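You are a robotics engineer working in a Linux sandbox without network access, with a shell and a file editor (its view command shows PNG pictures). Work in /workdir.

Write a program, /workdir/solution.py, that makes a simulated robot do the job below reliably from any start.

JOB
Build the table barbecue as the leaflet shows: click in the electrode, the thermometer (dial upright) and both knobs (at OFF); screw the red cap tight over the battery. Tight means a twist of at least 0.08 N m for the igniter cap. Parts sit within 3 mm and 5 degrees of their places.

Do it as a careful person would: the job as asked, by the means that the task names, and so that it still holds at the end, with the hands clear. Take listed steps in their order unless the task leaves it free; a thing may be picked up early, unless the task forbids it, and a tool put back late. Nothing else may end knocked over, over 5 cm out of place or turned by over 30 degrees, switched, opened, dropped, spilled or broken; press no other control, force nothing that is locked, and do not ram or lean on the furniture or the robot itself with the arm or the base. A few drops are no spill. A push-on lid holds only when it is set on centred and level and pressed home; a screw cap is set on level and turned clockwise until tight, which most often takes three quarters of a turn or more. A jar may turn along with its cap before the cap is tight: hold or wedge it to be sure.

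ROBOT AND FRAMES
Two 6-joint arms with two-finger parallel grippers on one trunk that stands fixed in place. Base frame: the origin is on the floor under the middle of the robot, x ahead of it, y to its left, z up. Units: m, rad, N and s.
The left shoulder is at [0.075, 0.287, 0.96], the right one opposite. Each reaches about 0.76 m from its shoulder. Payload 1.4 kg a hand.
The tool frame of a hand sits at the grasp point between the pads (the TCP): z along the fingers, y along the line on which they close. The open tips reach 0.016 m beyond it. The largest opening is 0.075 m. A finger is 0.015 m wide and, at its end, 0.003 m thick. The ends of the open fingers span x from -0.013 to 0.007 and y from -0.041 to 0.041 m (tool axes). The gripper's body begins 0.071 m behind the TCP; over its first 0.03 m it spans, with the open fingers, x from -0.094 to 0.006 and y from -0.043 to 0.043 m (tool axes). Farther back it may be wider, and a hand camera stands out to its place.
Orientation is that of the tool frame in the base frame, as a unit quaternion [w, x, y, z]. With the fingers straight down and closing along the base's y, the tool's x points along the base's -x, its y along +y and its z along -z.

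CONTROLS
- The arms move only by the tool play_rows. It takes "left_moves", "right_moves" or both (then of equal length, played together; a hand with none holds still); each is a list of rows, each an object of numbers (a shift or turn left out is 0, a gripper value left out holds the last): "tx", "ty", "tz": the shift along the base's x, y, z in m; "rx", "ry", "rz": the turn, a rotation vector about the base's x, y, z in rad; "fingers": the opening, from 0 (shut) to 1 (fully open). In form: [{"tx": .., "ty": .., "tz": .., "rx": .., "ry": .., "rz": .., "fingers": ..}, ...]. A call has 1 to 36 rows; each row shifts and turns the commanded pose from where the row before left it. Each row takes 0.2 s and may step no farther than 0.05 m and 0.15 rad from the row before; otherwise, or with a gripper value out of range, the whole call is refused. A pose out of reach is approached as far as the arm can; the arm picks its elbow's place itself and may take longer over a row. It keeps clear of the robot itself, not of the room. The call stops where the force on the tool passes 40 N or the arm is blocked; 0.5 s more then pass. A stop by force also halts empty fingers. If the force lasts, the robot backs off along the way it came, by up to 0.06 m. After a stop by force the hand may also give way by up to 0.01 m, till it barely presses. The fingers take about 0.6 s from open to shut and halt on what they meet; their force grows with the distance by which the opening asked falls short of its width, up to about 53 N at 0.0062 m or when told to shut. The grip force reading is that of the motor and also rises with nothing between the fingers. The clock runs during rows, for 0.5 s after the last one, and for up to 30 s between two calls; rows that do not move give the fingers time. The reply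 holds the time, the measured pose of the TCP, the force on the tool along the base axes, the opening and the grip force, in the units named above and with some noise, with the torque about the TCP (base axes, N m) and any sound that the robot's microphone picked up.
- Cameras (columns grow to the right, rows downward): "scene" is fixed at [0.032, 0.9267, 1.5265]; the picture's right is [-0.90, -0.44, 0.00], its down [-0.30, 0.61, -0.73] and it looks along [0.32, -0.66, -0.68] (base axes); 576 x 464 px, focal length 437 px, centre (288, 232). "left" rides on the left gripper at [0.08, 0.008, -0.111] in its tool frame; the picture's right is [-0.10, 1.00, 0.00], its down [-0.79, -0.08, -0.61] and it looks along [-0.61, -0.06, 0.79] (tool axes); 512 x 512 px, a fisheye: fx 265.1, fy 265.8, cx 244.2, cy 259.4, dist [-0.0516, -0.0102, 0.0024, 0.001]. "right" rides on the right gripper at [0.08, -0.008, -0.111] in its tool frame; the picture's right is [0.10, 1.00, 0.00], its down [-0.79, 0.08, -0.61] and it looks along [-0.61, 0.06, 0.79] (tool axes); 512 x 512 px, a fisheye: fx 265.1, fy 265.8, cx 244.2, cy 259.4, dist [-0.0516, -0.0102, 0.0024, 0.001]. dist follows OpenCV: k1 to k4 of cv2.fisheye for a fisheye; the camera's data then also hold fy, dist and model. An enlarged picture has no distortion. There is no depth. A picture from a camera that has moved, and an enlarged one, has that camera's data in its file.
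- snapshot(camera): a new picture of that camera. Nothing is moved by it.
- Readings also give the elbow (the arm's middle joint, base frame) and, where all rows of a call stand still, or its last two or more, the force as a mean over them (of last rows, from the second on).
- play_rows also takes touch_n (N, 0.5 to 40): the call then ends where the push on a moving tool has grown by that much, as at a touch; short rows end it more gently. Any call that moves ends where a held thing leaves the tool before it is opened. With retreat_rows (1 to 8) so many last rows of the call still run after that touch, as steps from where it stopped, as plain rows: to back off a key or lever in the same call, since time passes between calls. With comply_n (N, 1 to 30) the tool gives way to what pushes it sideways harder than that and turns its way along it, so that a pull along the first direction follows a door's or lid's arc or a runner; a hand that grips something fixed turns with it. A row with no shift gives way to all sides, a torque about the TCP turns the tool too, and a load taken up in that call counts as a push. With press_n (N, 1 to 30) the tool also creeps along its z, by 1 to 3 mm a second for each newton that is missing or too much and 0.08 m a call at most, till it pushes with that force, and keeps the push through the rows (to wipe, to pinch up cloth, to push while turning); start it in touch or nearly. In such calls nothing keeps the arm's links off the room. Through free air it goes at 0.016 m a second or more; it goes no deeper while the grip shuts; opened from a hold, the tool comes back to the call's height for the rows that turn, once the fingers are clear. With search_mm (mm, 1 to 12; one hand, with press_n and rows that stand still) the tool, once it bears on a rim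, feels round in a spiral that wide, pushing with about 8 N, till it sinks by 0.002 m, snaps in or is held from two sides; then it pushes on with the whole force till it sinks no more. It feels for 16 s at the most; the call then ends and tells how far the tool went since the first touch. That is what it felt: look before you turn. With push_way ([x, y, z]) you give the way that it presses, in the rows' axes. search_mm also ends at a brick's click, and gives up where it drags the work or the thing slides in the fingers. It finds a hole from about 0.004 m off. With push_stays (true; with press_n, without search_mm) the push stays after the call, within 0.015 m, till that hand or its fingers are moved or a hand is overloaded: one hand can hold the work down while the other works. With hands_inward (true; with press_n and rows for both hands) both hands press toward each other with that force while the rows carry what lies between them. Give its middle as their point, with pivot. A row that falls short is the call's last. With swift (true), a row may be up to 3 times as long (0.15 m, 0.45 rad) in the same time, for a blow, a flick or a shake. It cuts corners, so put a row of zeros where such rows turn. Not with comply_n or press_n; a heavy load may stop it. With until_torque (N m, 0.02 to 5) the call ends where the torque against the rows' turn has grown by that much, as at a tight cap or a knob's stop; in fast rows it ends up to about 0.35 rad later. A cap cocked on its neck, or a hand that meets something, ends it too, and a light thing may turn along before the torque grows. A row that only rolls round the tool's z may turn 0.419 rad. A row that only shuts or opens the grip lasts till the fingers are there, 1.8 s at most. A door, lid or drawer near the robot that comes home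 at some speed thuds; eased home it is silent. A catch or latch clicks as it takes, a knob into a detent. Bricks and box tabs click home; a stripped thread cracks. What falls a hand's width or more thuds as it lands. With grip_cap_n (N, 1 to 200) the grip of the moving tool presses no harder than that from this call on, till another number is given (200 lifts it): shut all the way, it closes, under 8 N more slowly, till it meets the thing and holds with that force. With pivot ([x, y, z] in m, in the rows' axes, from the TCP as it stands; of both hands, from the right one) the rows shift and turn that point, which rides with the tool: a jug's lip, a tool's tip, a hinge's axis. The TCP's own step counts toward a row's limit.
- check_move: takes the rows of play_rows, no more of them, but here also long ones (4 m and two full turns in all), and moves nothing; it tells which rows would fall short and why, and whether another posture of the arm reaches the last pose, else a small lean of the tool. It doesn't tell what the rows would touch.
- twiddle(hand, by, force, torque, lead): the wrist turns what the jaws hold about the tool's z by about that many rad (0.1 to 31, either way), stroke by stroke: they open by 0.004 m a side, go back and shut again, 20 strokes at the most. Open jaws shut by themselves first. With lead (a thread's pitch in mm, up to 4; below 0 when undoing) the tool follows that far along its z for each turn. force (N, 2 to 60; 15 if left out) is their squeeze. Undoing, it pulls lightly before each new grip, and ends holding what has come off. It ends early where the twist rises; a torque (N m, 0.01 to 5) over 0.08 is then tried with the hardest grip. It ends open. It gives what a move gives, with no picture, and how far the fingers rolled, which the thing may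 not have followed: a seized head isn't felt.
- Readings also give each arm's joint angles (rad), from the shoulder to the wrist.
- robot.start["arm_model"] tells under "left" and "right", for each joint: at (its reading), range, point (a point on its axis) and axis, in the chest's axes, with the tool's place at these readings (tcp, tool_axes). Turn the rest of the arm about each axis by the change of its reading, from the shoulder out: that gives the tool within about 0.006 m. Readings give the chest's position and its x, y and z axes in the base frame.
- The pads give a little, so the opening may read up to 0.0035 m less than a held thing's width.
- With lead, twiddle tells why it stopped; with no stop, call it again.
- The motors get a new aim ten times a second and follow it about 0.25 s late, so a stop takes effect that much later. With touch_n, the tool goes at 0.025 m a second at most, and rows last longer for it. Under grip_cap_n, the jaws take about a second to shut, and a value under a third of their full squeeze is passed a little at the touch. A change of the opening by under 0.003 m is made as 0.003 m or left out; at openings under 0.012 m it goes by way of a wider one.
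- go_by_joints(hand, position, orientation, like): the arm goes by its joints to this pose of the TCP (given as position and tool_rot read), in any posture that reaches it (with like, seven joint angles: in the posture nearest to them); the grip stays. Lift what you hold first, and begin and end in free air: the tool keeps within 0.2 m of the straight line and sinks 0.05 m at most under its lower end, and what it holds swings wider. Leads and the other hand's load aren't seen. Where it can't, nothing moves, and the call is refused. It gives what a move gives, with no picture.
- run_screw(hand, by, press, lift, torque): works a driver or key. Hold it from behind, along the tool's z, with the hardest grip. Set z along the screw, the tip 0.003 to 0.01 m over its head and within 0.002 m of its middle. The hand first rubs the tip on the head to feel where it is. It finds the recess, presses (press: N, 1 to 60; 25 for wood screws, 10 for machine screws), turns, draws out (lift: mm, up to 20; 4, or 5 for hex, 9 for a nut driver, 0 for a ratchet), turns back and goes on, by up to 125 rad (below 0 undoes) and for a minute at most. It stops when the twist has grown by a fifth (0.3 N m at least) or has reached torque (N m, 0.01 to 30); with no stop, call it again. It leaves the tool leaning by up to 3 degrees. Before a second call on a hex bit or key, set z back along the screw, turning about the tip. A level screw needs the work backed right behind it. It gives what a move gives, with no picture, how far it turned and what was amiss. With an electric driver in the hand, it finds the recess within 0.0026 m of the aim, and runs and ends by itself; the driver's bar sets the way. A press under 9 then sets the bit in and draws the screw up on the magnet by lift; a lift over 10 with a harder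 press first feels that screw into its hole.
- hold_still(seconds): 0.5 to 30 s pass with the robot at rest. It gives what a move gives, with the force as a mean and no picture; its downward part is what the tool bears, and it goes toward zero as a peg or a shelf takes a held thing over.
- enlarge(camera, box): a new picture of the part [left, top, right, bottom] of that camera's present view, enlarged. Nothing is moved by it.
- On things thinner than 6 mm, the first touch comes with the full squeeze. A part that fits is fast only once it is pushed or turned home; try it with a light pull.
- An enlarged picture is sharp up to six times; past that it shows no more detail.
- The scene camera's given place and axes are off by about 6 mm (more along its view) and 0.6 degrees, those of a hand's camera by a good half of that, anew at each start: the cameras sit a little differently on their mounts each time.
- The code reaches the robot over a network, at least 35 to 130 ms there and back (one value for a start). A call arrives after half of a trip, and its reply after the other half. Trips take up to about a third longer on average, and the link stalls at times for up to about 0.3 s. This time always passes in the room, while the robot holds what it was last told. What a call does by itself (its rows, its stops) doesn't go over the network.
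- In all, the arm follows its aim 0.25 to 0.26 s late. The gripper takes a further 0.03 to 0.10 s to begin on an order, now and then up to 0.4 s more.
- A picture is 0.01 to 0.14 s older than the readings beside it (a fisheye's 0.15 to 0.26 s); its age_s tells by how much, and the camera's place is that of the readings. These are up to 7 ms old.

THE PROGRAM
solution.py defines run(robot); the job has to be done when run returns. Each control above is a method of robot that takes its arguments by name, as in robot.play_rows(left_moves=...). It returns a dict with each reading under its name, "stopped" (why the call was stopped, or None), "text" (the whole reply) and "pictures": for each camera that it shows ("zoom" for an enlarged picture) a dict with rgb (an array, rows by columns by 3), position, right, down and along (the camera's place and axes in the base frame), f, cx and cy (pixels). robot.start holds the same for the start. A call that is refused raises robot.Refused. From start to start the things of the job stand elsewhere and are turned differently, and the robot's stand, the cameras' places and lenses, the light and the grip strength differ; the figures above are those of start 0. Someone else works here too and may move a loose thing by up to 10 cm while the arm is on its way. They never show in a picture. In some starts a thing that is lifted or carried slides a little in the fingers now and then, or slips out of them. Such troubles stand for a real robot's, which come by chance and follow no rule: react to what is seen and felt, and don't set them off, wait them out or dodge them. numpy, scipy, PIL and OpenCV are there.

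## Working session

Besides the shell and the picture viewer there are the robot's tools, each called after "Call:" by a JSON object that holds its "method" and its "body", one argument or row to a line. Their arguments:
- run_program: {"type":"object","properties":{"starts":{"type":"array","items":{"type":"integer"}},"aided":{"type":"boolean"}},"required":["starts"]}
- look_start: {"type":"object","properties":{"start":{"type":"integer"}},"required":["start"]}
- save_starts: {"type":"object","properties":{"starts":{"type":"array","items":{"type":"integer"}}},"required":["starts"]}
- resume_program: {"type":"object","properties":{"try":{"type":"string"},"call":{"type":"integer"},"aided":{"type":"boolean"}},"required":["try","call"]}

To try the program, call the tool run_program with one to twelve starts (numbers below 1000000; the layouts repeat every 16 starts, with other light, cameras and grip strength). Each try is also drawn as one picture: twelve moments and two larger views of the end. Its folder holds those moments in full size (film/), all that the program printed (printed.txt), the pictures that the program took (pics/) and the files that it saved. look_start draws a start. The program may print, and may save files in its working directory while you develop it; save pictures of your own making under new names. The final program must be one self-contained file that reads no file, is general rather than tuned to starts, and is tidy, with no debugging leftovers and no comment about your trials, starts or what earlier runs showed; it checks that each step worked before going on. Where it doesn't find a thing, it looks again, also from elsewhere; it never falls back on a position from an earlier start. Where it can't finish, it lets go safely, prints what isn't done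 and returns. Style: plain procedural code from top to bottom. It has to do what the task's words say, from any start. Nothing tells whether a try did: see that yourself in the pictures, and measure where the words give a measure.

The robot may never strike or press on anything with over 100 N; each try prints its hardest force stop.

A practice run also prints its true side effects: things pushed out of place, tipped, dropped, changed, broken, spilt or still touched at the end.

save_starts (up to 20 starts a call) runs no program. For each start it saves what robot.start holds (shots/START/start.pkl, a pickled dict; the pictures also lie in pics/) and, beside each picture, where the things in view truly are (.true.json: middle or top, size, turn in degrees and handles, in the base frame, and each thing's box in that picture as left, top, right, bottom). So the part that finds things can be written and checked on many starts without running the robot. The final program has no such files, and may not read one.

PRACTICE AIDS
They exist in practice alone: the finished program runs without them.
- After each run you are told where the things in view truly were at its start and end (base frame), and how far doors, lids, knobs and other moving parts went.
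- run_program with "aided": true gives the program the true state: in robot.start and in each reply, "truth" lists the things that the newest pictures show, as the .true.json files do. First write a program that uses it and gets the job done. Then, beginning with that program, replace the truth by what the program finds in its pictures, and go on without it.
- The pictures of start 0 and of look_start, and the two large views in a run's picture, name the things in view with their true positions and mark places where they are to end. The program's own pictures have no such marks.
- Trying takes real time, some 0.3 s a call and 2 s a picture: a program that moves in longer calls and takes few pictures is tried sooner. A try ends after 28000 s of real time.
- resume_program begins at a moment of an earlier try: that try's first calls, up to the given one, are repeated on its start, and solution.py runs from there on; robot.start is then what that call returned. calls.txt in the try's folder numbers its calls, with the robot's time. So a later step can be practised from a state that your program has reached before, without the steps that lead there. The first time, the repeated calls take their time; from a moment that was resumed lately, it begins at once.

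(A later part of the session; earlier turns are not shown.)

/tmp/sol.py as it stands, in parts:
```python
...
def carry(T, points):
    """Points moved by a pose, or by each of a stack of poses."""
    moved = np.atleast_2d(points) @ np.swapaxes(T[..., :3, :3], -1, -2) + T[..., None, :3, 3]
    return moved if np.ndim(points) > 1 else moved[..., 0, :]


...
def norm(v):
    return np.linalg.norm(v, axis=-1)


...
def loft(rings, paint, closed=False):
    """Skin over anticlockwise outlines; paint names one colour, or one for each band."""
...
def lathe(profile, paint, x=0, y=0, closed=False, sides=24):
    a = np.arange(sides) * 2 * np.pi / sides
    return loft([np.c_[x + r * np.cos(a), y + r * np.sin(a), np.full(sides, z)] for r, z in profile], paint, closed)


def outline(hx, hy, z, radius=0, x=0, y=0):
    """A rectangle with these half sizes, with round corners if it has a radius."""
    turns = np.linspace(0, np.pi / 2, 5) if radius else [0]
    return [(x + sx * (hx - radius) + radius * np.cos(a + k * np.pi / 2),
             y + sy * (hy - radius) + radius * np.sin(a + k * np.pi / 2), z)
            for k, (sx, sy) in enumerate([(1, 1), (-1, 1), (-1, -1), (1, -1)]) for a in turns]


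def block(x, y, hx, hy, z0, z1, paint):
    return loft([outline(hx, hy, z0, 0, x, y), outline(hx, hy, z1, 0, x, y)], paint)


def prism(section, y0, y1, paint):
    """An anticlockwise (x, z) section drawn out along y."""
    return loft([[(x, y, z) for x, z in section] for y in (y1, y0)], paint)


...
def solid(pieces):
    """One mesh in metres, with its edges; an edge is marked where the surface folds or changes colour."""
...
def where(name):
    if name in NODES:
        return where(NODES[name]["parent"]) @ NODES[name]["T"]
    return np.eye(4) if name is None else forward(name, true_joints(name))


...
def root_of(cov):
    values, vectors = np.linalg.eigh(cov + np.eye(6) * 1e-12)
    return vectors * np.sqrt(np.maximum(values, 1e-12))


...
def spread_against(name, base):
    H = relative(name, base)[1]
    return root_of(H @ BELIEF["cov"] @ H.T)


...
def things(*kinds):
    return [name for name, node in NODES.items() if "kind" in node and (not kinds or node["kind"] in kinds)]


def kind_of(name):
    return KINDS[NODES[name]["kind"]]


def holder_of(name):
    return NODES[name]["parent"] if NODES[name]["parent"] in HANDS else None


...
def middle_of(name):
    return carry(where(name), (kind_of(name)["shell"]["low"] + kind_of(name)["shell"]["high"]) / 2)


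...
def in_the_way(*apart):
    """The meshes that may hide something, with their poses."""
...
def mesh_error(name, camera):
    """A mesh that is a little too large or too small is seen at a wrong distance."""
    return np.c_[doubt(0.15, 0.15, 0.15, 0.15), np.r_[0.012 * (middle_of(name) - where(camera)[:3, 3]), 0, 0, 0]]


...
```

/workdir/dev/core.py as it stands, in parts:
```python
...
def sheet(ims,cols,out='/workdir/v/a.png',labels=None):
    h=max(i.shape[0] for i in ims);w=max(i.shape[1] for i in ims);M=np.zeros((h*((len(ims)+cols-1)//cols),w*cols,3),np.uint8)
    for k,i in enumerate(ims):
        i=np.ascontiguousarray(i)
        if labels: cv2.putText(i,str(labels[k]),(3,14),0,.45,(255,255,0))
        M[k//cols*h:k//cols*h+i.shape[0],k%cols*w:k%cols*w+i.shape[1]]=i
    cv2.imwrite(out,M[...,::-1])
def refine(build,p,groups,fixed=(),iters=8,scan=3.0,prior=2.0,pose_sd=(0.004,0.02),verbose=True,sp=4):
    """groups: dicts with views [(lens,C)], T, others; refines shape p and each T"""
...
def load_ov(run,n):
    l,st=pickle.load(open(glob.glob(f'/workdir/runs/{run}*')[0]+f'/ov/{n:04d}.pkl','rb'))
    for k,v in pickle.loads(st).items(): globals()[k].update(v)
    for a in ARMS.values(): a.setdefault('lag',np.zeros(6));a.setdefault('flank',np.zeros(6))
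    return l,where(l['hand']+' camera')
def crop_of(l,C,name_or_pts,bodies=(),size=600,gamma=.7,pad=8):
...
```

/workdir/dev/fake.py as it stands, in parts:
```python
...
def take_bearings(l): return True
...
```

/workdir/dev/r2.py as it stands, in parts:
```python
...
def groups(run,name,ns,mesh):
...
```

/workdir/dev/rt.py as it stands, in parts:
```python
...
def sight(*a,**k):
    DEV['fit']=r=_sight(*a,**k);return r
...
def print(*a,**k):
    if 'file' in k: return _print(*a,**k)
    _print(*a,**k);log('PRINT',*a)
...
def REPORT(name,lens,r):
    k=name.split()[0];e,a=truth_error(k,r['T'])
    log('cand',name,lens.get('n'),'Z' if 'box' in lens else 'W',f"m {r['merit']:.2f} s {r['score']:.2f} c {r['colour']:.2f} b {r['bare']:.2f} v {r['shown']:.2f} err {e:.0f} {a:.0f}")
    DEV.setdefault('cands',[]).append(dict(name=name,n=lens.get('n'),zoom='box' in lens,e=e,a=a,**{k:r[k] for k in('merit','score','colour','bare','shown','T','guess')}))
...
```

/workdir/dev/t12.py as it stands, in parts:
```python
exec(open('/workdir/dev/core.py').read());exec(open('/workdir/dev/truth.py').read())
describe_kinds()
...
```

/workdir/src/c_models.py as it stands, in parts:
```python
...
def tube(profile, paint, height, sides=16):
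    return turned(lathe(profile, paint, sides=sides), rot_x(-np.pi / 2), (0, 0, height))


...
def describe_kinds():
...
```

```bash
cd /workdir; cat dev/core.py | head -80; grep -n "burner" -A12 dev/models.py | tail -30; W=170 ./lg 041_start36 185 203
```

```text
import os
os.environ['OPENBLAS_NUM_THREADS']='1'
import glob,pickle,time,sys,json
for _f in sorted(glob.glob('/workdir/src/[a-y]_*.py')): exec(compile(open(_f).read(),_f,'exec'))
np.set_printoptions(precision=4,suppress=True,linewidth=170)
def cpose(p): return pose(Rotation.from_matrix(np.array([p['right'],p['down'],p['along']]).T).as_matrix(),p['position'])
def draw(lens,bodies,sc=1.5,others=(),col=(255,0,255),crop=None,sp=3):
    im=cv2.resize(lens['rgb'],None,fx=sc,fy=sc,interpolation=cv2.INTER_CUBIC)
    for i,(m,T) in enumerate(bodies):
        e=edge_points(lens,m,T,[b for j,b in enumerate(bodies) if j!=i]+list(others),sp)
        for u in e['pixel']:
            x,y=(u*sc).astype(int);im[y,x]=col
            if sc>1.4: im[y-1:y+1,x-1:x+1]=col
    return im
def sheet(ims,cols,out='/workdir/v/a.png',labels=None):
    h=max(i.shape[0] for i in ims);w=max(i.shape[1] for i in ims);M=np.zeros((h*((len(ims)+cols-1)//cols),w*cols,3),np.uint8)
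    for k,i in enumerate(ims):
        i=np.ascontiguousarray(i)
        if labels: cv2.putText(i,str(labels[k]),(3,14),0,.45,(255,255,0))
        M[k//cols*h:k//cols*h+i.shape[0],k%cols*w:k%cols*w+i.shape[1]]=i
    cv2.imwrite(out,M[...,::-1])
def refine(build,p,groups,fixed=(),iters=8,scan=3.0,prior=2.0,pose_sd=(0.004,0.02),verbose=True,sp=4):
    """groups: dicts with views [(lens,C)], T, others; refines shape p and each T"""
    p=dict(p);keys=[k for k in p if k not in fixed];K=len(keys)
    for it in range(iters):
        M={}
        for arg in {v[2:] for g in groups for v in g['views']}:
            m=build(p,*arg);M[arg]=m,np.stack([(build({**p,k:p[k]+0.01},*arg)['points']-m['points'])/0.01 for k in keys],-1)
        data=[]
        for g in groups:
            Js,Jp,pl,st=[],[],[],[]
            for lens,C,*arg in g['views']:
                m,dV=M[tuple(arg)]
                B=inverse(C);e=edge_points(lens,m,B@g['T'],[(a,B@S) for a,S in g.get('others',[])],sp)
                if len(e['P'])<5: continue
                J=pixel_motion(lens,e,C,g['T'][:3,3]);a,b=m['edges'][e['edge'],:2].T;s=e['share'][:,None,None]
                Js.append(np.einsum('ij,ijk->ik',J[:,:3]@g['T'][:3,:3],dV[a]*(1-s)+dV[b]*s));Jp.append(J)
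                f=nearby_edges(lens,e,int(np.clip(np.median(norm(J[:,:3]))*scan*MM+3,6,40)),8);pl.append(f[0]);st.append(f[1])
            data.append([np.vstack(x) for x in (Js,Jp,pl,st)])
        Js=np.vstack([d[0] for d in data]);pl=np.vstack([d[2] for d in data]);st=np.vstack([d[3] for d in data])
        dp=np.zeros(K);cur=np.zeros(len(Js))
        if it<iters-2:
            for k in np.random.permutation(K):
                i=np.flatnonzero(abs(Js[:,k])>0.05)
                if len(i)<10: continue
                ts=np.linspace(-scan,scan,25)
                sc=[(st[i]*np.exp(-.5*((pl[i]-(cur[i]+Js[i,k]*t)[:,None])/1.2)**2)).max(1).mean()-0.002*t*t for t in ts]
                dp[k]=ts[np.argmax(sc)];cur+=Js[:,k]*dp[k]
        dx=[np.zeros(6) for g in groups];W=np.diag(1/np.repeat(pose_sd,3)**2)
        for wd in (1.8,1.4,1.1,1,1):
            H=np.eye(K)/prior**2*10;r=np.zeros(K);back=[];tot=[]
            for (A,B,pl,st),x,g in zip(data,dx,groups):
                mt=st*np.exp(-.5*((pl-(A@dp+B@x)[:,None])/wd)**2);j=mt.argmax(1);w=mt[np.arange(len(j)),j];aim=pl[np.arange(len(j)),j];tot.append(w.mean())
                Hb=np.linalg.inv(B.T*w@B+g.get('W',W));AB=A.T*w@B;rb=B.T@(w*aim)
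                H+=A.T*w@A-AB@Hb@AB.T;r+=A.T@(w*aim)-AB@Hb@rb;back.append((Hb,AB,rb))
            dp=np.linalg.solve(H,r);dx=[Hb@(rb-AB.T@dp) for Hb,AB,rb in back]
        for k,d in zip(keys,dp): p[k]=round(float(p[k]+d),2)
        for g,x,t in zip(groups,dx,tot): g['T']=nudge(g['T'],x);g['score']=t
        if verbose: print(it,round(np.mean(tot),3),round(min(tot),2),round(abs(dp).max(),2),end=' | ')
    print();print('dict('+','.join(f'{k}={v:g}' for k,v in p.items())+')')
    return p

def rpose(r,h): return pose(Rotation.from_quat(r[h+'_tool_rot'],scalar_first=True).as_matrix(),r[h+'_position'])
def camspread(C,T,dp=0.005,dr=0.03): return np.block([[np.eye(3)*dp,-skew(T[:3,3]-C[:3,3])*dr],[np.zeros((3,3)),np.eye(3)*dr]])

def reset():
    NODES.clear();BELIEF['cov']=np.zeros((0,0))
    for h in HANDS: ARMS[h].clear();ARMS[h].update(errors=np.zeros(18),heading=np.zeros(6),flank=np.zeros(6),lag=np.zeros(6),force=np.zeros(3),torque=np.zeros(3),friction=FRICTION)
def read_of(h,q): return shift(*-ARMS[h]['errors'][FOOT])@forward(h,q)
def replay(l):
    h=l['hand'];ARMS[h]['gap']=l['gap'];note_pose(h,read_of(h,l['q']))
    if 'other' in l: note_pose(other(h),read_of(other(h),l['other']))
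def load_ov(run,n):
    l,st=pickle.load(open(glob.glob(f'/workdir/runs/{run}*')[0]+f'/ov/{n:04d}.pkl','rb'))
    for k,v in pickle.loads(st).items(): globals()[k].update(v)
    for a in ARMS.values(): a.setdefault('lag',np.zeros(6));a.setdefault('flank',np.zeros(6))
    return l,where(l['hand']+' camera')
def crop_of(l,C,name_or_pts,bodies=(),size=600,gamma=.7,pad=8):
    u=project(l,carry(inverse(C),corners_of(name_or_pts) if isinstance(name_or_pts,str) else name_or_pts));m=(u.max(0)+u.min(0))/2;h=np.ptp(u,axis=0).max()/2+pad;s=size/2/h
    im=cv2.warpAffine(l['rgb'],np.array([[s,0,size/2-s*m[0]+s/2-.5],[0,s,size/2-s*m[1]+s/2-.5]]),(size,size),flags=cv2.INTER_CUBIC);im=(255*(im/255)**gamma).astype(np.uint8);B=inverse(C)
45:def burner(p):
46-    g=O(p)
47-    return solid([lathe([(g.fo,0),(g.fo,g.rt),(g.fi,g.rt),(g.fi,0)],'steel',0,g.fy,True,16),lathe([(g.ro,0),(g.ro,g.rt),(g.ri,g.rt),(g.ri,0)],'steel',0,g.ry,True,16),
48-      block(0,(g.py0+g.py1)/2,g.px,(g.py1-g.py0)/2,0,g.pt,'steel'),
49-      turned(lathe([(g.tr-2,g.ty0),(g.tr,g.by0-0.01),(g.br,g.by0),(g.br,g.by1),(g.tr,g.by1+0.01),(g.tr,g.ty1-2),(g.tr-2,g.ty1)],['brown','brass','brass','brass','brown','brown'],sides=16),rot_x(-np.pi/2),(0,0,g.tz))])
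50-TE=dict(hx=25,hy=74,h=22,s=8,t=2,u=2)
51-def tent(p):
52-    g=O(p);a=[(0,g.h),(0,g.h-g.u),(g.hx-g.t,g.s-g.u+g.t*.55),(g.hx-g.t,0),(g.hx,0),(g.hx,g.s)]
53-    sec=[(0,g.h),(-g.hx,g.s),(-g.hx,0),(g.t-g.hx,0),(g.t-g.hx,g.s-g.u+g.t*.55),(0,g.h-g.u),(g.hx-g.t,g.s-g.u+g.t*.55),(g.hx-g.t,0),(g.hx,0),(g.hx,g.s)]
54-    v,f,c=prism(sec,-g.hy,g.hy,'brown');k=10
55-    caps=[(0,1,4,5),(1,2,3,4),(5,6,9,0),(6,7,8,9)]
56-    f=np.vstack([f[:k],[q[::-1] for q in caps],np.array(caps)+k]);return solid([(v,f,c[:1]*len(f))])
57-GR=dict(hx=62,hy=79.5,h=13,e=7,w=2.6,x1=11,x2=38,x3=48.5,x4=59,b0=3,b1=13)
 186 287 see firebox 186 W True 0.63 630 1.6 1.4 -0.2 |0.2 -0.2 -0.4
 186 287 see cup 186 W True 0.51 285 0.2 -0.2 -0.5 |-0.1 -0.0 -0.0
 186 287 SEAT cup believed 3.2 -4.8 102.3 |-1.1 -0.2 0.4 true [4.5 -2.8 102.5] tilt 0 yaw -179
 187 287 see firebox 187 W True 0.63 622 -0.5 -0.0 -0.0 |0.0 0.0 -0.0
 187 287 see cup 187 W True 0.56 290 0.5 -3.8 -0.4 |-3.1 -1.9 1.1
 187 287 SEAT cup believed 3.9 -8.5 101.9 |-4.3 -1.9 1.6 true [4.5 -2.8 101.5] tilt 0 yaw -179
 188 290 > [-4.1 7.9 -1.4] w [4. 3.8 -0.9] did [-7.5 9.6 -2.1] at [-3.1 1.2 -0.7] F [-3.3 0.2 -0.5] 
 189 291 > [2.8 -1.1 0.6] did [2.7 -0.9 0.5] at [-0.4 0.4 -0.2] F [-3.9 0.2 -0.5] 
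 189 291 home_in 2 calls [4.3 -8.3 1.4] -> [-0.4 0.4 -0.2] rot [-0.3 -0. 0.2]
 190 291 see firebox 190 W True 0.64 608 -0.9 0.8 -0.6 |0.1 0.1 -0.0
 190 291 see cup 190 W True 0.54 288 -0.0 -0.7 -0.7 |0.4 0.1 -0.0
 190 291 SEAT cup believed 0.2 -0.8 100.2 |0.0 0.0 0.2 true [0.9 4.4 98.5] tilt 4 yaw 179
 190 291 home_in 0 calls [0.2 -0.8 -0.3] -> [0.2 -0.8 -0.3] rot [0. 0. 0.2]
 192 296 see firebox 192 W True 0.64 388 -0.2 0.4 -0.5 |0.0 0.0 -0.1
 192 296 SEAT cup believed 1.7 0.7 13.5 |0.0 -0.2 -0.0 true [2.9 4.3 11.5] tilt 4 yaw 179
 193 298 > [-1.3 -0.7 -1.2] did [-1.6 -0.6 -2.2] at [0. 0.2 -0.7] F [0.4 0.1 0.7] 
 193 298 home_in 1 calls [1.6 0.8 1.5] -> [0. 0.2 -0.7] rot [0.1 -0.2 -0.4]
 194 298 see firebox 194 W True 0.65 352 0.1 -0.2 0.3 |-0.1 -0.1 -0.1
 194 298 SEAT cup believed -0.0 0.4 11.0 |0.2 -0.1 -0.3 true [0.9 4.4 9.5] tilt 4 yaw 179
 194 298 home_in 0 calls [-0.1 0.4 -1.] -> [-0.1 0.4 -1.] rot [0.2 -0.1 -0.3]
 195 299 > [0. -0.2 -2.5] w [-0.4 0. 0.] did [0.3 -0.3 -1.1] at [0.2 0.1 13.9] F [-0.3 0.5 0.7] 
 196 300 > [-0.1 -0.1 -2.5] w [-0.3 0. 0.] did [0.1 -0.3 -2.4] at [0.3 -0.1 11.4] F [-0.4 0.1 1.2] 
 197 302 > [-0.2 0.1 -2.5] w [-0.1 0. 0.] did [0.5 -0.5 -3.1] at [0.8 -0.6 8.3] F [-3.3 -0.2 0.1] 
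 198 303 > [-0.5 0.4 -2.5] w [-0.6 0. 0.] did [0.5 0.9 -1.9] at [1.3 0.2 6.4] F [1.9 -0.2 4.5] 
 198 303 lower 4 calls [-0.1 0.4 15.] -> [1.3 0.2 6.4] rot [0.3 -0.5 -0.4]
 199 303 see firebox 199 W True 0.61 294 0.8 0.3 0.3 |0.0 -0.2 -0.0
 199 303 SEAT cup believed 0.6 -0.1 2.1 |0.2 -0.3 -0.4 true [1.9 4.4 0.5] tilt 5 yaw 178
 199 303 LET_GO cup
 202 310 CHECK_SEATED cup
 203 310 see firebox 203 W True 0.65 714 -1.0 1.5 -0.9 |0.2 0.2 0.1
 203 310 see cup 203 W True 0.78 244 0.3 3.8 0.3 |2.9 0.3 -0.2
 File "<string>", line 152, in choose_part
 File "/workdir/src/m_job.py", line 89, in choose_part
 raise Trouble("it is not to be found")
<run_path>.Trouble: it is not to be found

During handling of the above exception, another exception occurred:

Traceback (most recent call last):
 File "<string>", line 125, in dev_run
 File "/workdir/src/m_job.py", line 174, in run
 assemble()
 ~~~~~~~~^^
 File "<string>", line 94, in assemble
 File "/workdir/src/m_job.py", line 141, in assemble
 fit_part(choose_part(kind_name, seat), seat)
 ~~~~~~~~~~~^^^^^^^^^^^^^^^^^
 File "<string>", line 154, in choose_part
RuntimeError: not found burner

RuntimeError: not found burner
```

```bash
cd /workdir; tail -12 dev/core.py; cat > dev/t54.py <<'E'
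# python dev/t54.py cols size RUN:n:name ... : crops with the refitted mesh (every other dot), raw beside it
exec(open('/workdir/dev/core.py').read())
describe_kinds();ims=[];lab=[]
cols,size=int(sys.argv[1]),int(sys.argv[2])
for a in sys.argv[3:]:
    run,n,name=a.split(':');l,C=load_ov(run,int(n));name=name.replace('_',' ')
    cam=l['hand']+' camera'
    if 'dist' in l: take_bearings(l)
    C=where(cam);k=spread_against(name,cam);e=mesh_error(name,cam)
    r=sight(name,l,where(name),root_of(k@k.T+e@e.T),1)
    pts=carry(r['T'],kind_of(name)['mesh']['points'])
    ims.append(crop_of(l,C,pts,[],size));lab.append(a)
    ims.append(crop_of(l,C,pts,[(kind_of(name)['mesh'],r['T'])],size));lab.append(f"{r['score']:.2f}")
sheet(ims,cols,labels=lab)
E
python dev/t54.py 4 480 041_start36:186:cup 041_start36:222:cup 041_start36:279:burner_2 041_start36:251:burner_1
```

```text
    l,st=pickle.load(open(glob.glob(f'/workdir/runs/{run}*')[0]+f'/ov/{n:04d}.pkl','rb'))
    for k,v in pickle.loads(st).items(): globals()[k].update(v)
    for a in ARMS.values(): a.setdefault('lag',np.zeros(6));a.setdefault('flank',np.zeros(6))
    return l,where(l['hand']+' camera')
def crop_of(l,C,name_or_pts,bodies=(),size=600,gamma=.7,pad=8):
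    u=project(l,carry(inverse(C),corners_of(name_or_pts) if isinstance(name_or_pts,str) else name_or_pts));m=(u.max(0)+u.min(0))/2;h=np.ptp(u,axis=0).max()/2+pad;s=size/2/h
    im=cv2.warpAffine(l['rgb'],np.array([[s,0,size/2-s*m[0]+s/2-.5],[0,s,size/2-s*m[1]+s/2-.5]]),(size,size),flags=cv2.INTER_CUBIC);im=(255*(im/255)**gamma).astype(np.uint8);B=inverse(C)
    for i,(ms,T) in enumerate(bodies):
        e=edge_points(l,ms,B@T,[(a,B@S) for j,(a,S) in enumerate(bodies) if j!=i],max(5/s,1))
        for x,y in ((e['pixel']-m)*s+size/2).astype(int):
            if 0<x<size and 0<y<size: im[y-1:y+1,x-1:x+1]=(255,0,255)
    return im
```

View /workdir/v/a.png

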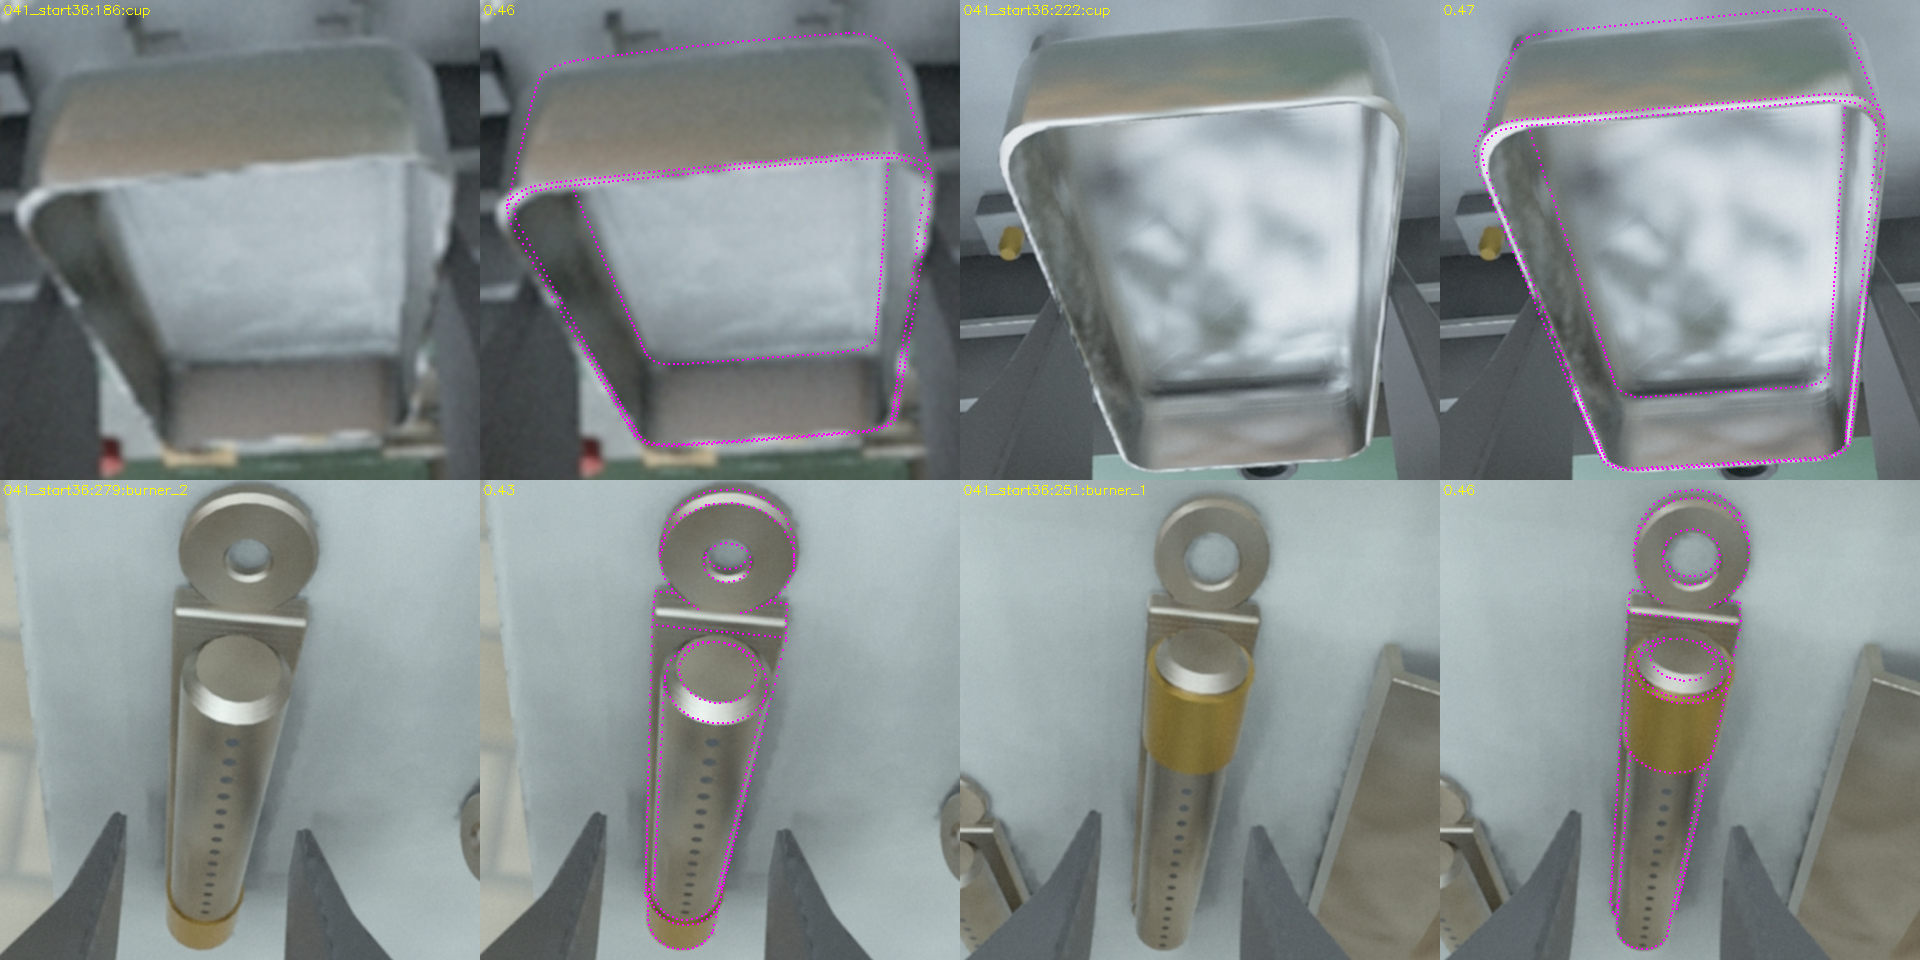

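```bash
cd /workdir; cat > dev/t55.py <<'E'
# collects close views of a kind: python dev/t55.py kind -> dev/views_kind.pkl
exec(open('/workdir/dev/core.py').read())
import re
describe_kinds();K=sys.argv[1];G=[]
for d in sorted(glob.glob('/workdir/runs/0[2-9]*')):
    if not os.path.exists(d+'/log.txt'): continue
    for m in re.finditer(r'see (%s(?: \d)?) (\d+) ([WZ]) (\w+) ([\d.]+) (\d+)'%K,open(d+'/log.txt').read()):
        name,n,z,ok,sc,cnt=m.groups();n=int(n)
        if not os.path.exists(f'{d}/ov/{n:04d}.pkl') or any(g['id']==(d,n,name) for g in G): continue
        try: l,C=load_ov(os.path.basename(d),n)
        except Exception as e: continue
        if name not in things(): continue
        cam=l['hand']+' camera'
        if norm(middle_of(name)-C[:3,3])>0.2: continue
        G.append(dict(id=(d,n,name),zoom=z=='Z',held=bool(holder_of(name)),score=float(sc)))
print(len(G),sum(g['zoom'] for g in G),sum(g['held'] for g in G))
pickle.dump(G,open(f'/workdir/dev/views_{K}.pkl','wb'))
for g in G: print(os.path.basename(g['id'][0])[1:3]+'_'+g['id'][0].split('start')[1],g['id'][1],'Z' if g['zoom'] else 'W','H' if g['held'] else '',g['score'],end='; ')
E
for k in cup burner tent; do python dev/t55.py $k; echo; done
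```

```text
74 29 45
21_6 82 W  0.71; 21_6 83 Z  0.61; 21_6 86 Z  0.57; 21_6 92 Z  0.58; 21_6 96 Z H 0.55; 21_6 100 W H 0.69; 21_6 102 W H 0.72; 21_6 108 W H 0.71; 21_6 110 W H 0.72; 21_6 112 W H 0.73; 24_6 83 W  0.73; 24_6 84 Z  0.6; 24_6 87 Z  0.56; 24_6 91 Z  0.61; 24_6 95 Z H 0.56; 24_6 99 W H 0.64; 24_6 101 W H 0.71; 24_6 105 W H 0.73; 24_6 107 W H 0.73; 24_6 114 W H 0.7; 28_6 73 W  0.74; 28_6 74 Z  0.55; 28_6 77 Z  0.58; 28_6 85 Z H 0.54; 28_6 88 W H 0.65; 28_6 90 W H 0.73; 28_6 95 W H 0.72; 28_6 102 W H 0.71; 40_32 154 W  0.71; 40_32 155 Z  0.73; 40_32 157 Z  0.66; 40_32 165 Z H 0.66; 40_32 168 W H 0.64; 40_32 179 W  0.7; 40_32 180 Z  0.71; 40_32 184 W  0.69; 40_32 185 Z  0.61; 40_32 188 Z  0.61; 40_32 197 Z H 0.57; 40_32 201 W H 0.66; 40_32 202 W H 0.6; 40_32 205 W H 0.65; 40_32 207 W H 0.66; 40_32 211 W H 0.66; 40_32 215 W H 0.64; 40_32 219 W H 0.66; 40_32 229 W H 0.67; 40_35 154 W  0.61; 40_35 155 Z  0.53; 40_35 157 Z  0.54; 40_35 164 Z H 0.53; 41_33 176 W  0.71; 41_33 177 Z  0.63; 41_33 182 Z  0.62; 41_33 192 Z H 0.61; 41_33 196 W H 0.64; 41_33 197 W H 0.64; 41_33 199 W H 0.64; 41_33 201 W H 0.66; 41_33 203 W H 0.67; 41_33 212 W H 0.59; 41_36 168 W  0.64; 41_36 169 Z  0.58; 41_36 172 Z  0.56; 41_36 182 Z H 0.51; 41_36 186 W H 0.51; 41_36 187 W H 0.56; 41_36 190 W H 0.54; 41_36 215 Z  0.55; 41_36 222 Z H 0.48; 41_36 224 W H 0.53; 41_36 225 W H 0.55; 41_36 227 W H 0.62; 41_36 231 W H 0.65; 
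100 42 50
24_6 125 W  0.63; 24_6 126 Z  0.64; 24_6 129 Z  0.55; 24_6 132 Z  0.56; 24_6 136 Z H 0.56; 24_6 141 W H 0.55; 24_6 147 W  0.58; 24_6 153 W  0.65; 24_6 154 Z  0.67; 24_6 156 Z  0.64; 24_6 161 Z  0.64; 24_6 165 Z H 0.6; 24_6 169 W H 0.61; 24_6 171 W H 0.56; 24_6 178 W H 0.55; 24_6 185 W H 0.53; 40_32 238 W  0.67; 40_32 239 Z  0.6; 40_32 242 Z  0.56; 40_32 251 Z H 0.5; 40_32 255 W H 0.58; 40_32 265 W  0.63; 40_32 266 Z  0.59; 40_32 270 W  0.61; 40_32 271 Z  0.58; 40_32 274 Z  0.59; 40_32 284 Z H 0.57; 40_32 288 W H 0.59; 40_32 289 W H 0.58; 40_32 291 W H 0.53; 40_32 295 W H 0.51; 40_32 299 W H 0.56; 40_32 301 W H 0.51; 40_32 311 W H 0.53; 41_33 221 W  0.6; 41_33 222 Z  0.57; 41_33 225 Z  0.52; 41_33 235 Z H 0.46; 41_33 239 W H 0.54; 41_33 250 W  0.62; 41_33 251 Z  0.56; 41_33 256 W  0.65; 41_33 257 Z  0.62; 41_33 260 Z  0.58; 41_33 267 Z H 0.54; 41_33 271 W H 0.58; 41_33 272 W H 0.6; 41_33 274 W H 0.59; 41_33 276 W H 0.51; 41_33 279 W H 0.56; 41_33 288 W H 0.58; 41_33 297 W  0.57; 41_33 298 Z  0.46; 41_33 302 Z  0.44; 41_33 312 Z H 0.35; 41_33 322 W H 0.51; 41_33 336 W  0.56; 41_33 337 Z  0.49; 41_33 342 W  0.64; 41_33 343 Z  0.62; 41_33 346 Z  0.59; 41_33 354 Z H 0.57; 41_33 358 W H 0.61; 41_33 359 W H 0.6; 41_33 363 W H 0.6; 41_33 365 W H 0.6; 41_33 367 W H 0.58; 41_33 371 W H 0.56; 41_33 375 W H 0.53; 41_33 379 W H 0.5; 41_36 248 W  0.58; 41_36 249 Z  0.5; 41_36 251 Z  0.47; 41_36 258 Z H 0.42; 41_36 276 W  0.58; 41_36 277 Z  0.49; 41_36 279 Z  0.44; 41_36 389 W  0.58; 41_36 390 Z  0.43; 41_36 394 Z  0.4; 41_36 404 Z H 0.37; 41_36 412 W H 0.46; 41_36 422 W  0.52; 41_36 423 Z  0.41; 41_36 428 W  0.63; 41_36 429 Z  0.51; 41_36 431 Z  0.49; 41_36 438 Z H 0.48; 41_36 442 W H 0.48; 41_36 443 W H 0.49; 41_36 446 W H 0.51; 41_36 448 W H 0.49; 41_36 450 W H 0.43; 41_36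 454 W H 0.42; 41_36 466 W H 0.5; 41_36 467 W H 0.51; 41_36 470 W H 0.49; 41_36 486 W  0.59; 41_36 487 Z  0.64; 41_36 488 W  0.58; 
145 49 80
26_6 26 W  0.82; 26_6 27 Z  0.83; 26_6 30 Z  0.84; 26_6 33 Z  0.82; 26_6 37 Z H 0.75; 26_6 41 W H 0.75; 26_6 43 W H 0.78; 26_6 46 W H 0.79; 26_6 48 W H 0.8; 26_6 51 W H 0.81; 26_6 53 W H 0.78; 26_6 59 W H 0.76; 26_6 63 W  0.85; 26_6 64 Z  0.86; 26_6 68 W  0.85; 26_6 69 Z  0.88; 26_6 71 Z  0.86; 26_6 78 Z  0.85; 26_6 82 Z H 0.83; 27_6 26 W  0.8; 27_6 27 Z  0.87; 27_6 29 Z  0.8; 27_6 35 Z  0.81; 27_6 39 Z H 0.76; 27_6 43 W H 0.74; 27_6 45 W H 0.78; 27_6 51 W H 0.79; 27_6 53 W H 0.79; 27_6 55 W H 0.79; 27_6 58 W H 0.82; 27_6 60 W H 0.79; 27_6 67 W H 0.78; 27_6 74 W H 0.79; 27_6 81 W H 0.76; 27_6 85 W  0.84; 27_6 86 Z  0.86; 27_6 90 W  0.85; 27_6 91 Z  0.88; 27_6 93 Z  0.86; 27_6 97 Z  0.85; 27_6 101 Z H 0.85; 27_6 105 W H 0.63; 27_6 107 W H 0.66; 27_6 110 W H 0.65; 27_6 112 W H 0.69; 27_6 114 W H 0.74; 27_6 120 W H 0.68; 27_6 124 W  0.85; 27_6 125 Z  0.84; 27_6 129 W  0.79; 27_6 130 Z  0.84; 27_6 132 Z  0.85; 27_6 139 Z  0.82; 27_6 143 Z H 0.82; 27_6 147 W H 0.62; 27_6 149 W H 0.64; 27_6 151 W H 0.65; 27_6 153 W H 0.7; 27_6 155 W H 0.62; 27_6 159 W H 0.38; 27_6 166 W H 0.5; 27_6 176 W  0.69; 27_6 177 Z  0.73; 37_22 71 W  0.74; 41_33 401 W  0.79; 41_33 402 Z  0.79; 41_33 404 Z  0.76; 41_33 415 Z H 0.59; 41_33 419 W H 0.66; 41_33 420 W H 0.66; 41_33 422 W H 0.66; 41_33 424 W H 0.63; 41_33 428 W H 0.65; 41_33 432 W H 0.64; 41_33 436 W H 0.65; 41_33 438 W H 0.63; 41_33 440 W H 0.65; 41_33 460 W  0.7; 41_33 461 Z  0.67; 41_33 462 W  0.69; 41_33 465 W  0.77; 41_33 466 Z  0.78; 41_33 468 Z  0.74; 41_33 477 Z H 0.7; 41_33 481 W H 0.65; 41_33 482 W H 0.64; 41_33 486 W H 0.64; 41_33 488 W H 0.63; 41_33 491 W H 0.71; 41_33 493 W H 0.65; 41_33 509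 W H 0.57; 41_33 521 W  0.79; 41_33 522 Z  0.77; 41_33 524 Z  0.67; 41_33 533 Z H 0.68; 41_33 535 W H 0.65; 41_33 536 W H 0.63; 41_33 538 W H 0.63; 41_33 542 W H 0.67; 41_33 545 W H 0.64; 41_33 559 W H 0.66; 41_33 563 W  0.78; 41_33 564 Z  0.77; 41_33 565 W  0.78; 41_33 571 W  0.77; 41_33 572 Z  0.77; 41_33 575 Z  0.68; 41_33 585 Z H 0.66; 41_33 588 W H 0.61; 41_33 589 W H 0.63; 41_33 591 W H 0.63; 41_33 595 W H 0.63; 41_33 610 W H 0.66; 41_33 614 W  0.77; 41_33 615 Z  0.77; 41_33 616 W  0.62; 41_33 616 W  0.76; 41_33 622 W  0.79; 41_33 623 Z  0.75; 41_33 625 Z  0.67; 41_33 635 Z H 0.66; 41_33 638 W H 0.63; 41_33 639 W H 0.63; 41_33 641 W H 0.67; 41_33 645 W H 0.66; 41_33 659 W H 0.71; 41_33 663 W  0.81; 41_33 664 Z  0.8; 41_33 665 W  0.81; 41_33 671 W  0.83; 41_33 672 Z  0.72; 41_33 676 Z  0.82; 41_33 684 W H 0.74; 41_33 688 W H 0.67; 41_33 699 W  0.66; 41_33 700 Z  0.65; 41_33 703 W  0.64; 41_33 704 Z  0.62; 41_33 706 Z  0.68; 41_33 716 Z H 0.65; 41_33 720 W H 0.64; 41_33 721 W H 0.67; 41_33 723 W H 0.68; 41_33 725 W H 0.65; 41_33 737 W H 0.71; 
```

```bash
cd /workdir; python dev/t54.py 4 480 041_start33:312:burner_2 041_start36:404:burner_1 041_start33:182:cup 040_start35:164:cup 2>&1 | tail -3
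```

```text
(no output)
```

View /workdir/v/a.png

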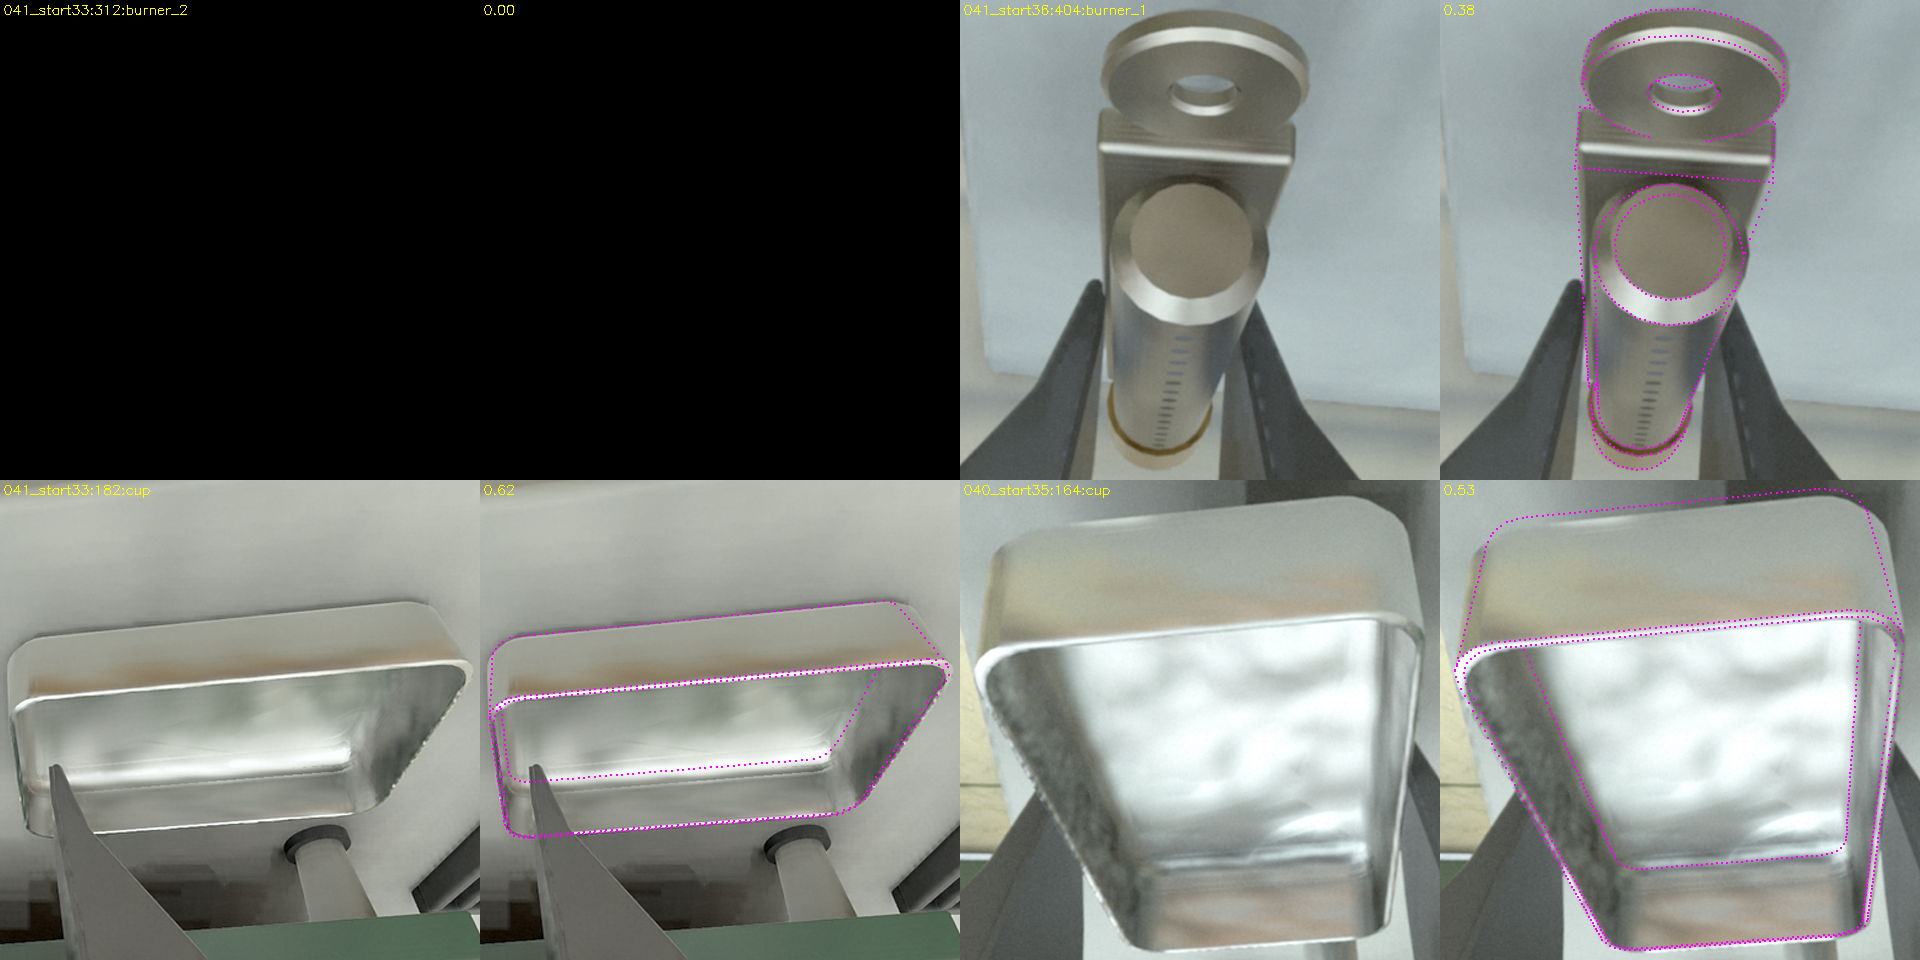

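```bash
cd /workdir; cat > dev/t56.py <<'E'
exec(open('/workdir/dev/core.py').read())
describe_kinds();K=sys.argv[1]
class O:
    def __init__(s,p): s.__dict__.update(p)
def cup(p):
    g=O(p);a=np.radians([0,30,60,90])
    return solid([loft([outline(g.hx-g.b+g.b*np.sin(t),g.hy-g.b+g.b*np.sin(t),g.b-g.b*np.cos(t),max(g.r-g.b+g.b*np.sin(t),.5)) for t in a]+[outline(g.hx+g.d,g.hy+g.d,g.h,g.r),outline(g.hx+g.d-g.w,g.hy+g.d-g.w,g.h,g.r-g.w)]
      +[outline(g.hx-g.w-4+4*np.sin(t),g.hy-g.w-4+4*np.sin(t),1+4-4*np.cos(t),max(g.r-g.w-4+4*np.sin(t),.5)) for t in np.radians([90,67,45,22,0])],'steel')])
def burner(p):
    g=O(p)
    rings=[lathe([(o,0),(o,g.rt),(i,g.rt),(i,0)],'steel',0,y,True,16) for o,i,y in((g.fo,g.fi,-57),(g.ro,g.ri,57))]
    body=tube([(g.er,g.y0),(g.tr,g.y0+g.c),(g.br,g.b0),(g.br,g.b1),(g.tr,g.b1+.1),(g.tr,g.y1-g.c),(g.er,g.y1)],['brown','brass','brass','brass','brown','brown'],g.tz)
    return solid(rings+[block(0,(g.p0+g.p1)/2,g.px,(g.p1-g.p0)/2,0,g.pt,'brown'),body])
def tent(p):
    g=O(p);roof=[(0,g.h),(-g.hx,g.s),(-g.hx,0),(-g.ix,0),(-g.ix,g.si),(0,g.hi),(g.ix,g.si),(g.ix,0),(g.hx,0),(g.hx,g.s)]
    points,faces,paint=prism(roof,-g.hy,g.hy,'brown');ends=np.array([(0,1,4,5),(1,2,3,4),(5,6,9,0),(6,7,8,9)]);faces=np.vstack([faces[:10],ends[:,::-1],ends+10])
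    return solid([(points,faces,paint[:1]*len(faces))])
P=dict(cup=dict(hx=28,hy=49.7,b=3,r=7,h=22,d=0,w=1.1),tent=dict(h=22,hx=25,s=9.6,ix=22.5,si=7,hi=18.5,hy=74),
 burner=dict(rt=2.5,fo=9.6,fi=4.8,ro=9.3,ri=3.3,er=6,y0=-47,y1=48,c=1.8,tr=7.5,br=8.7,b0=-44,b1=-27.2,tz=14.2,p0=-48.5,p1=48.5,px=9.9,pt=4.2))[K]
build=globals()[K];G=[]
V=pickle.load(open(f'/workdir/dev/views_{K}.pkl','rb'))
for v in [v for v in V if v['zoom']]+[v for v in V if not v['zoom']][::4]:
    d,n,name=v['id'];l,C=load_ov(os.path.basename(d),n);cam=l['hand']+' camera'
    if 'dist' in l: take_bearings(l)
    C=where(cam);k=spread_against(name,cam);e=mesh_error(name,cam);S=root_of(k@k.T+e@e.T)
    others=in_the_way(name);r=fit(l,C,build(P),where(name),S,others)
    if r['score']>.35: G.append(dict(views=[(l,C)],T=r['T'],others=[o for o in others if norm(o[1][:3,3]-C[:3,3])<.3],id=v['id'],S=S,T0=where(name),s0=fit(l,C,kind_of(name)['mesh'],where(name),S,others)['score']))
print(len(G))
p=refine(build,P,G,fixed=dict(cup=('hx',),burner=(),tent=('hx',))[K],iters=6,scan=1.2,pose_sd=(.002,.015),sp=5)
s=[(g['s0'],fit(g['views'][0][0],g['views'][0][1],build(p),g['T0'],g['S'],g['others'])['score']) for g in G]
print(np.mean(s,0),np.min(s,0));print(np.round(s,2).T)
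E
(python dev/t56.py cup > /tmp/c.txt 2>&1 &) ; python dev/t56.py burner; sleep 3; cat /tmp/c.txt
```

```text
55
0 0.645 0.41 1.04 | 1 0.659 0.42 0.4 | 2 0.661 0.46 0.04 | 3 0.661 0.46 0.03 | 4 0.671 0.45 0.05 | 5 0.671 0.44 0.12 | 
dict(rt=1.6,fo=9.71,fi=4.61,ro=9.72,ri=3.09,er=6.14,y0=-47.93,y1=47.99,c=2.36,tr=8.22,br=8.9,b0=-44.24,b1=-27.27,tz=12.98,p0=-48.62,p1=48.66,px=9.95,pt=3.48)
[0.5283 0.6848] [0.3025 0.4288]
[[0.61 0.54 0.54 0.55 0.63 0.61 0.61 0.58 0.6  0.55 0.5  0.59 0.57 0.59 0.56 0.56 0.52 0.46 0.56 0.62 0.58 0.54 0.44 0.44 0.3  0.43 0.63 0.59 0.54 0.49 0.46 0.42 0.46
  0.43 0.42 0.4  0.38 0.36 0.4  0.49 0.46 0.62 0.71 0.58 0.65 0.57 0.53 0.53 0.58 0.56 0.64 0.59 0.46 0.45 0.56]
 [0.73 0.72 0.68 0.72 0.75 0.7  0.71 0.74 0.78 0.74 0.77 0.66 0.65 0.66 0.72 0.76 0.74 0.73 0.76 0.76 0.75 0.75 0.68 0.65 0.61 0.43 0.76 0.73 0.77 0.7  0.7  0.69 0.69
  0.72 0.71 0.68 0.7  0.66 0.5  0.67 0.73 0.62 0.79 0.71 0.7  0.65 0.53 0.69 0.67 0.54 0.67 0.55 0.58 0.61 0.6 ]]
39
0 0.742 0.34 1.11 | 1 0.736 0.36 0.59 | 2 0.736 0.36 0.2 | 3 0.739 0.35 0.49 | 4 0.748 0.37 0.21 | 5 0.741 0.39 0.07 | 
dict(hx=28,hy=49.59,b=5.09,r=7.47,h=22.71,d=0.01,w=0)
[0.5778 0.7427] [0.3404 0.3628]
[[0.61 0.58 0.58 0.55 0.59 0.55 0.6  0.55 0.48 0.59 0.53 0.34 0.66 0.66 0.58 0.4  0.61 0.56 0.4  0.53 0.53 0.6  0.62 0.61 0.55 0.51 0.52 0.47 0.69 0.7  0.69 0.73 0.68
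  0.69 0.64 0.57 0.63 0.53 0.62]
 [0.76 0.82 0.82 0.79 0.79 0.83 0.85 0.75 0.75 0.83 0.74 0.36 0.78 0.8  0.85 0.48 0.83 0.64 0.49 0.7  0.7  0.65 0.83 0.79 0.68 0.63 0.83 0.63 0.85 0.82 0.8  0.81 0.76
  0.83 0.8  0.73 0.81 0.55 0.82]]
```

```bash
cd /workdir; sed -i "s/fixed=dict(cup=('hx',)/fixed=dict(cup=('hx','w','d')/; s/cup=dict(hx=28,hy=49.7,b=3,r=7,h=22,d=0,w=1.1)/cup=dict(hx=28,hy=49.7,b=4.5,r=7.5,h=22.3,d=0,w=0.8)/" dev/t56.py; (python dev/t56.py cup > /tmp/c.txt 2>&1 &) ; python dev/t56.py tent | head -4; cat /tmp/c.txt | head -4; cat runs/0[2-4]*/log.txt | awk '$3=="see"{k=$4; for(i=5;i<=NF;i++) if($i=="W"||$i=="Z"){n[k" "$i]++; s[k" "$i]+=$(i+2); if($(i+2)<0.5) lo[k" "$i]++; break}} END{for(k in n) printf "%s n=%d mean %.2f low %d\n",k,n[k],s[k]/n[k],lo[k]}' | sort
```

```text
72
0 0.764 0.61 0.99 | 1 0.765 0.59 0.04 | 2 0.765 0.58 0.03 | 3 0.765 0.59 0.02 | 4 0.766 0.59 0.01 | 5 0.766 0.59 0.01 | 
dict(h=22.15,hx=25,s=10.04,ix=22.58,si=8,hi=18.61,hy=73.85)
[0.7411 0.7483] [0.5556 0.5562]
40
0 0.673 0.33 0.36 | 1 0.674 0.34 0.22 | 2 0.675 0.34 0.05 | 3 0.675 0.34 0.12 | 4 0.675 0.34 0.06 | 5 0.676 0.34 0.05 | 
dict(hx=28,hy=49.82,b=5.02,r=7,h=22.83,d=0,w=0.8)
[0.5716 0.6783] [0.3278 0.3542]
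battery W n=66 mean 0.68 low 10
battery Z n=26 mean 0.62 low 8
burner W n=217 mean 0.59 low 15
burner Z n=50 mean 0.53 low 18
cap W n=70 mean 0.79 low 0
cap Z n=19 mean 0.74 low 0
cup W n=136 mean 0.70 low 4
cup Z n=37 mean 0.60 low 1
electrode W n=88 mean 0.70 low 0
electrode Z n=79 mean 0.71 low 0
firebox W n=989 mean 0.64 low 22
firebox Z n=50 mean 0.71 low 3
grate W n=199 mean 0.59 low 13
grate Z n=9 mean 0.56 low 2
hood W n=91 mean 0.57 low 27
hood Z n=11 mean 0.43 low 7
knob W n=210 mean 0.71 low 6
knob Z n=59 mean 0.59 low 23
rack W n=72 mean 0.68 low 5
stand W n=406 mean 0.71 low 32
tent W n=474 mean 0.70 low 12
tent Z n=52 mean 0.77 low 0
thermometer W n=65 mean 0.64 low 0
thermometer Z n=11 mean 0.59 low 0
```

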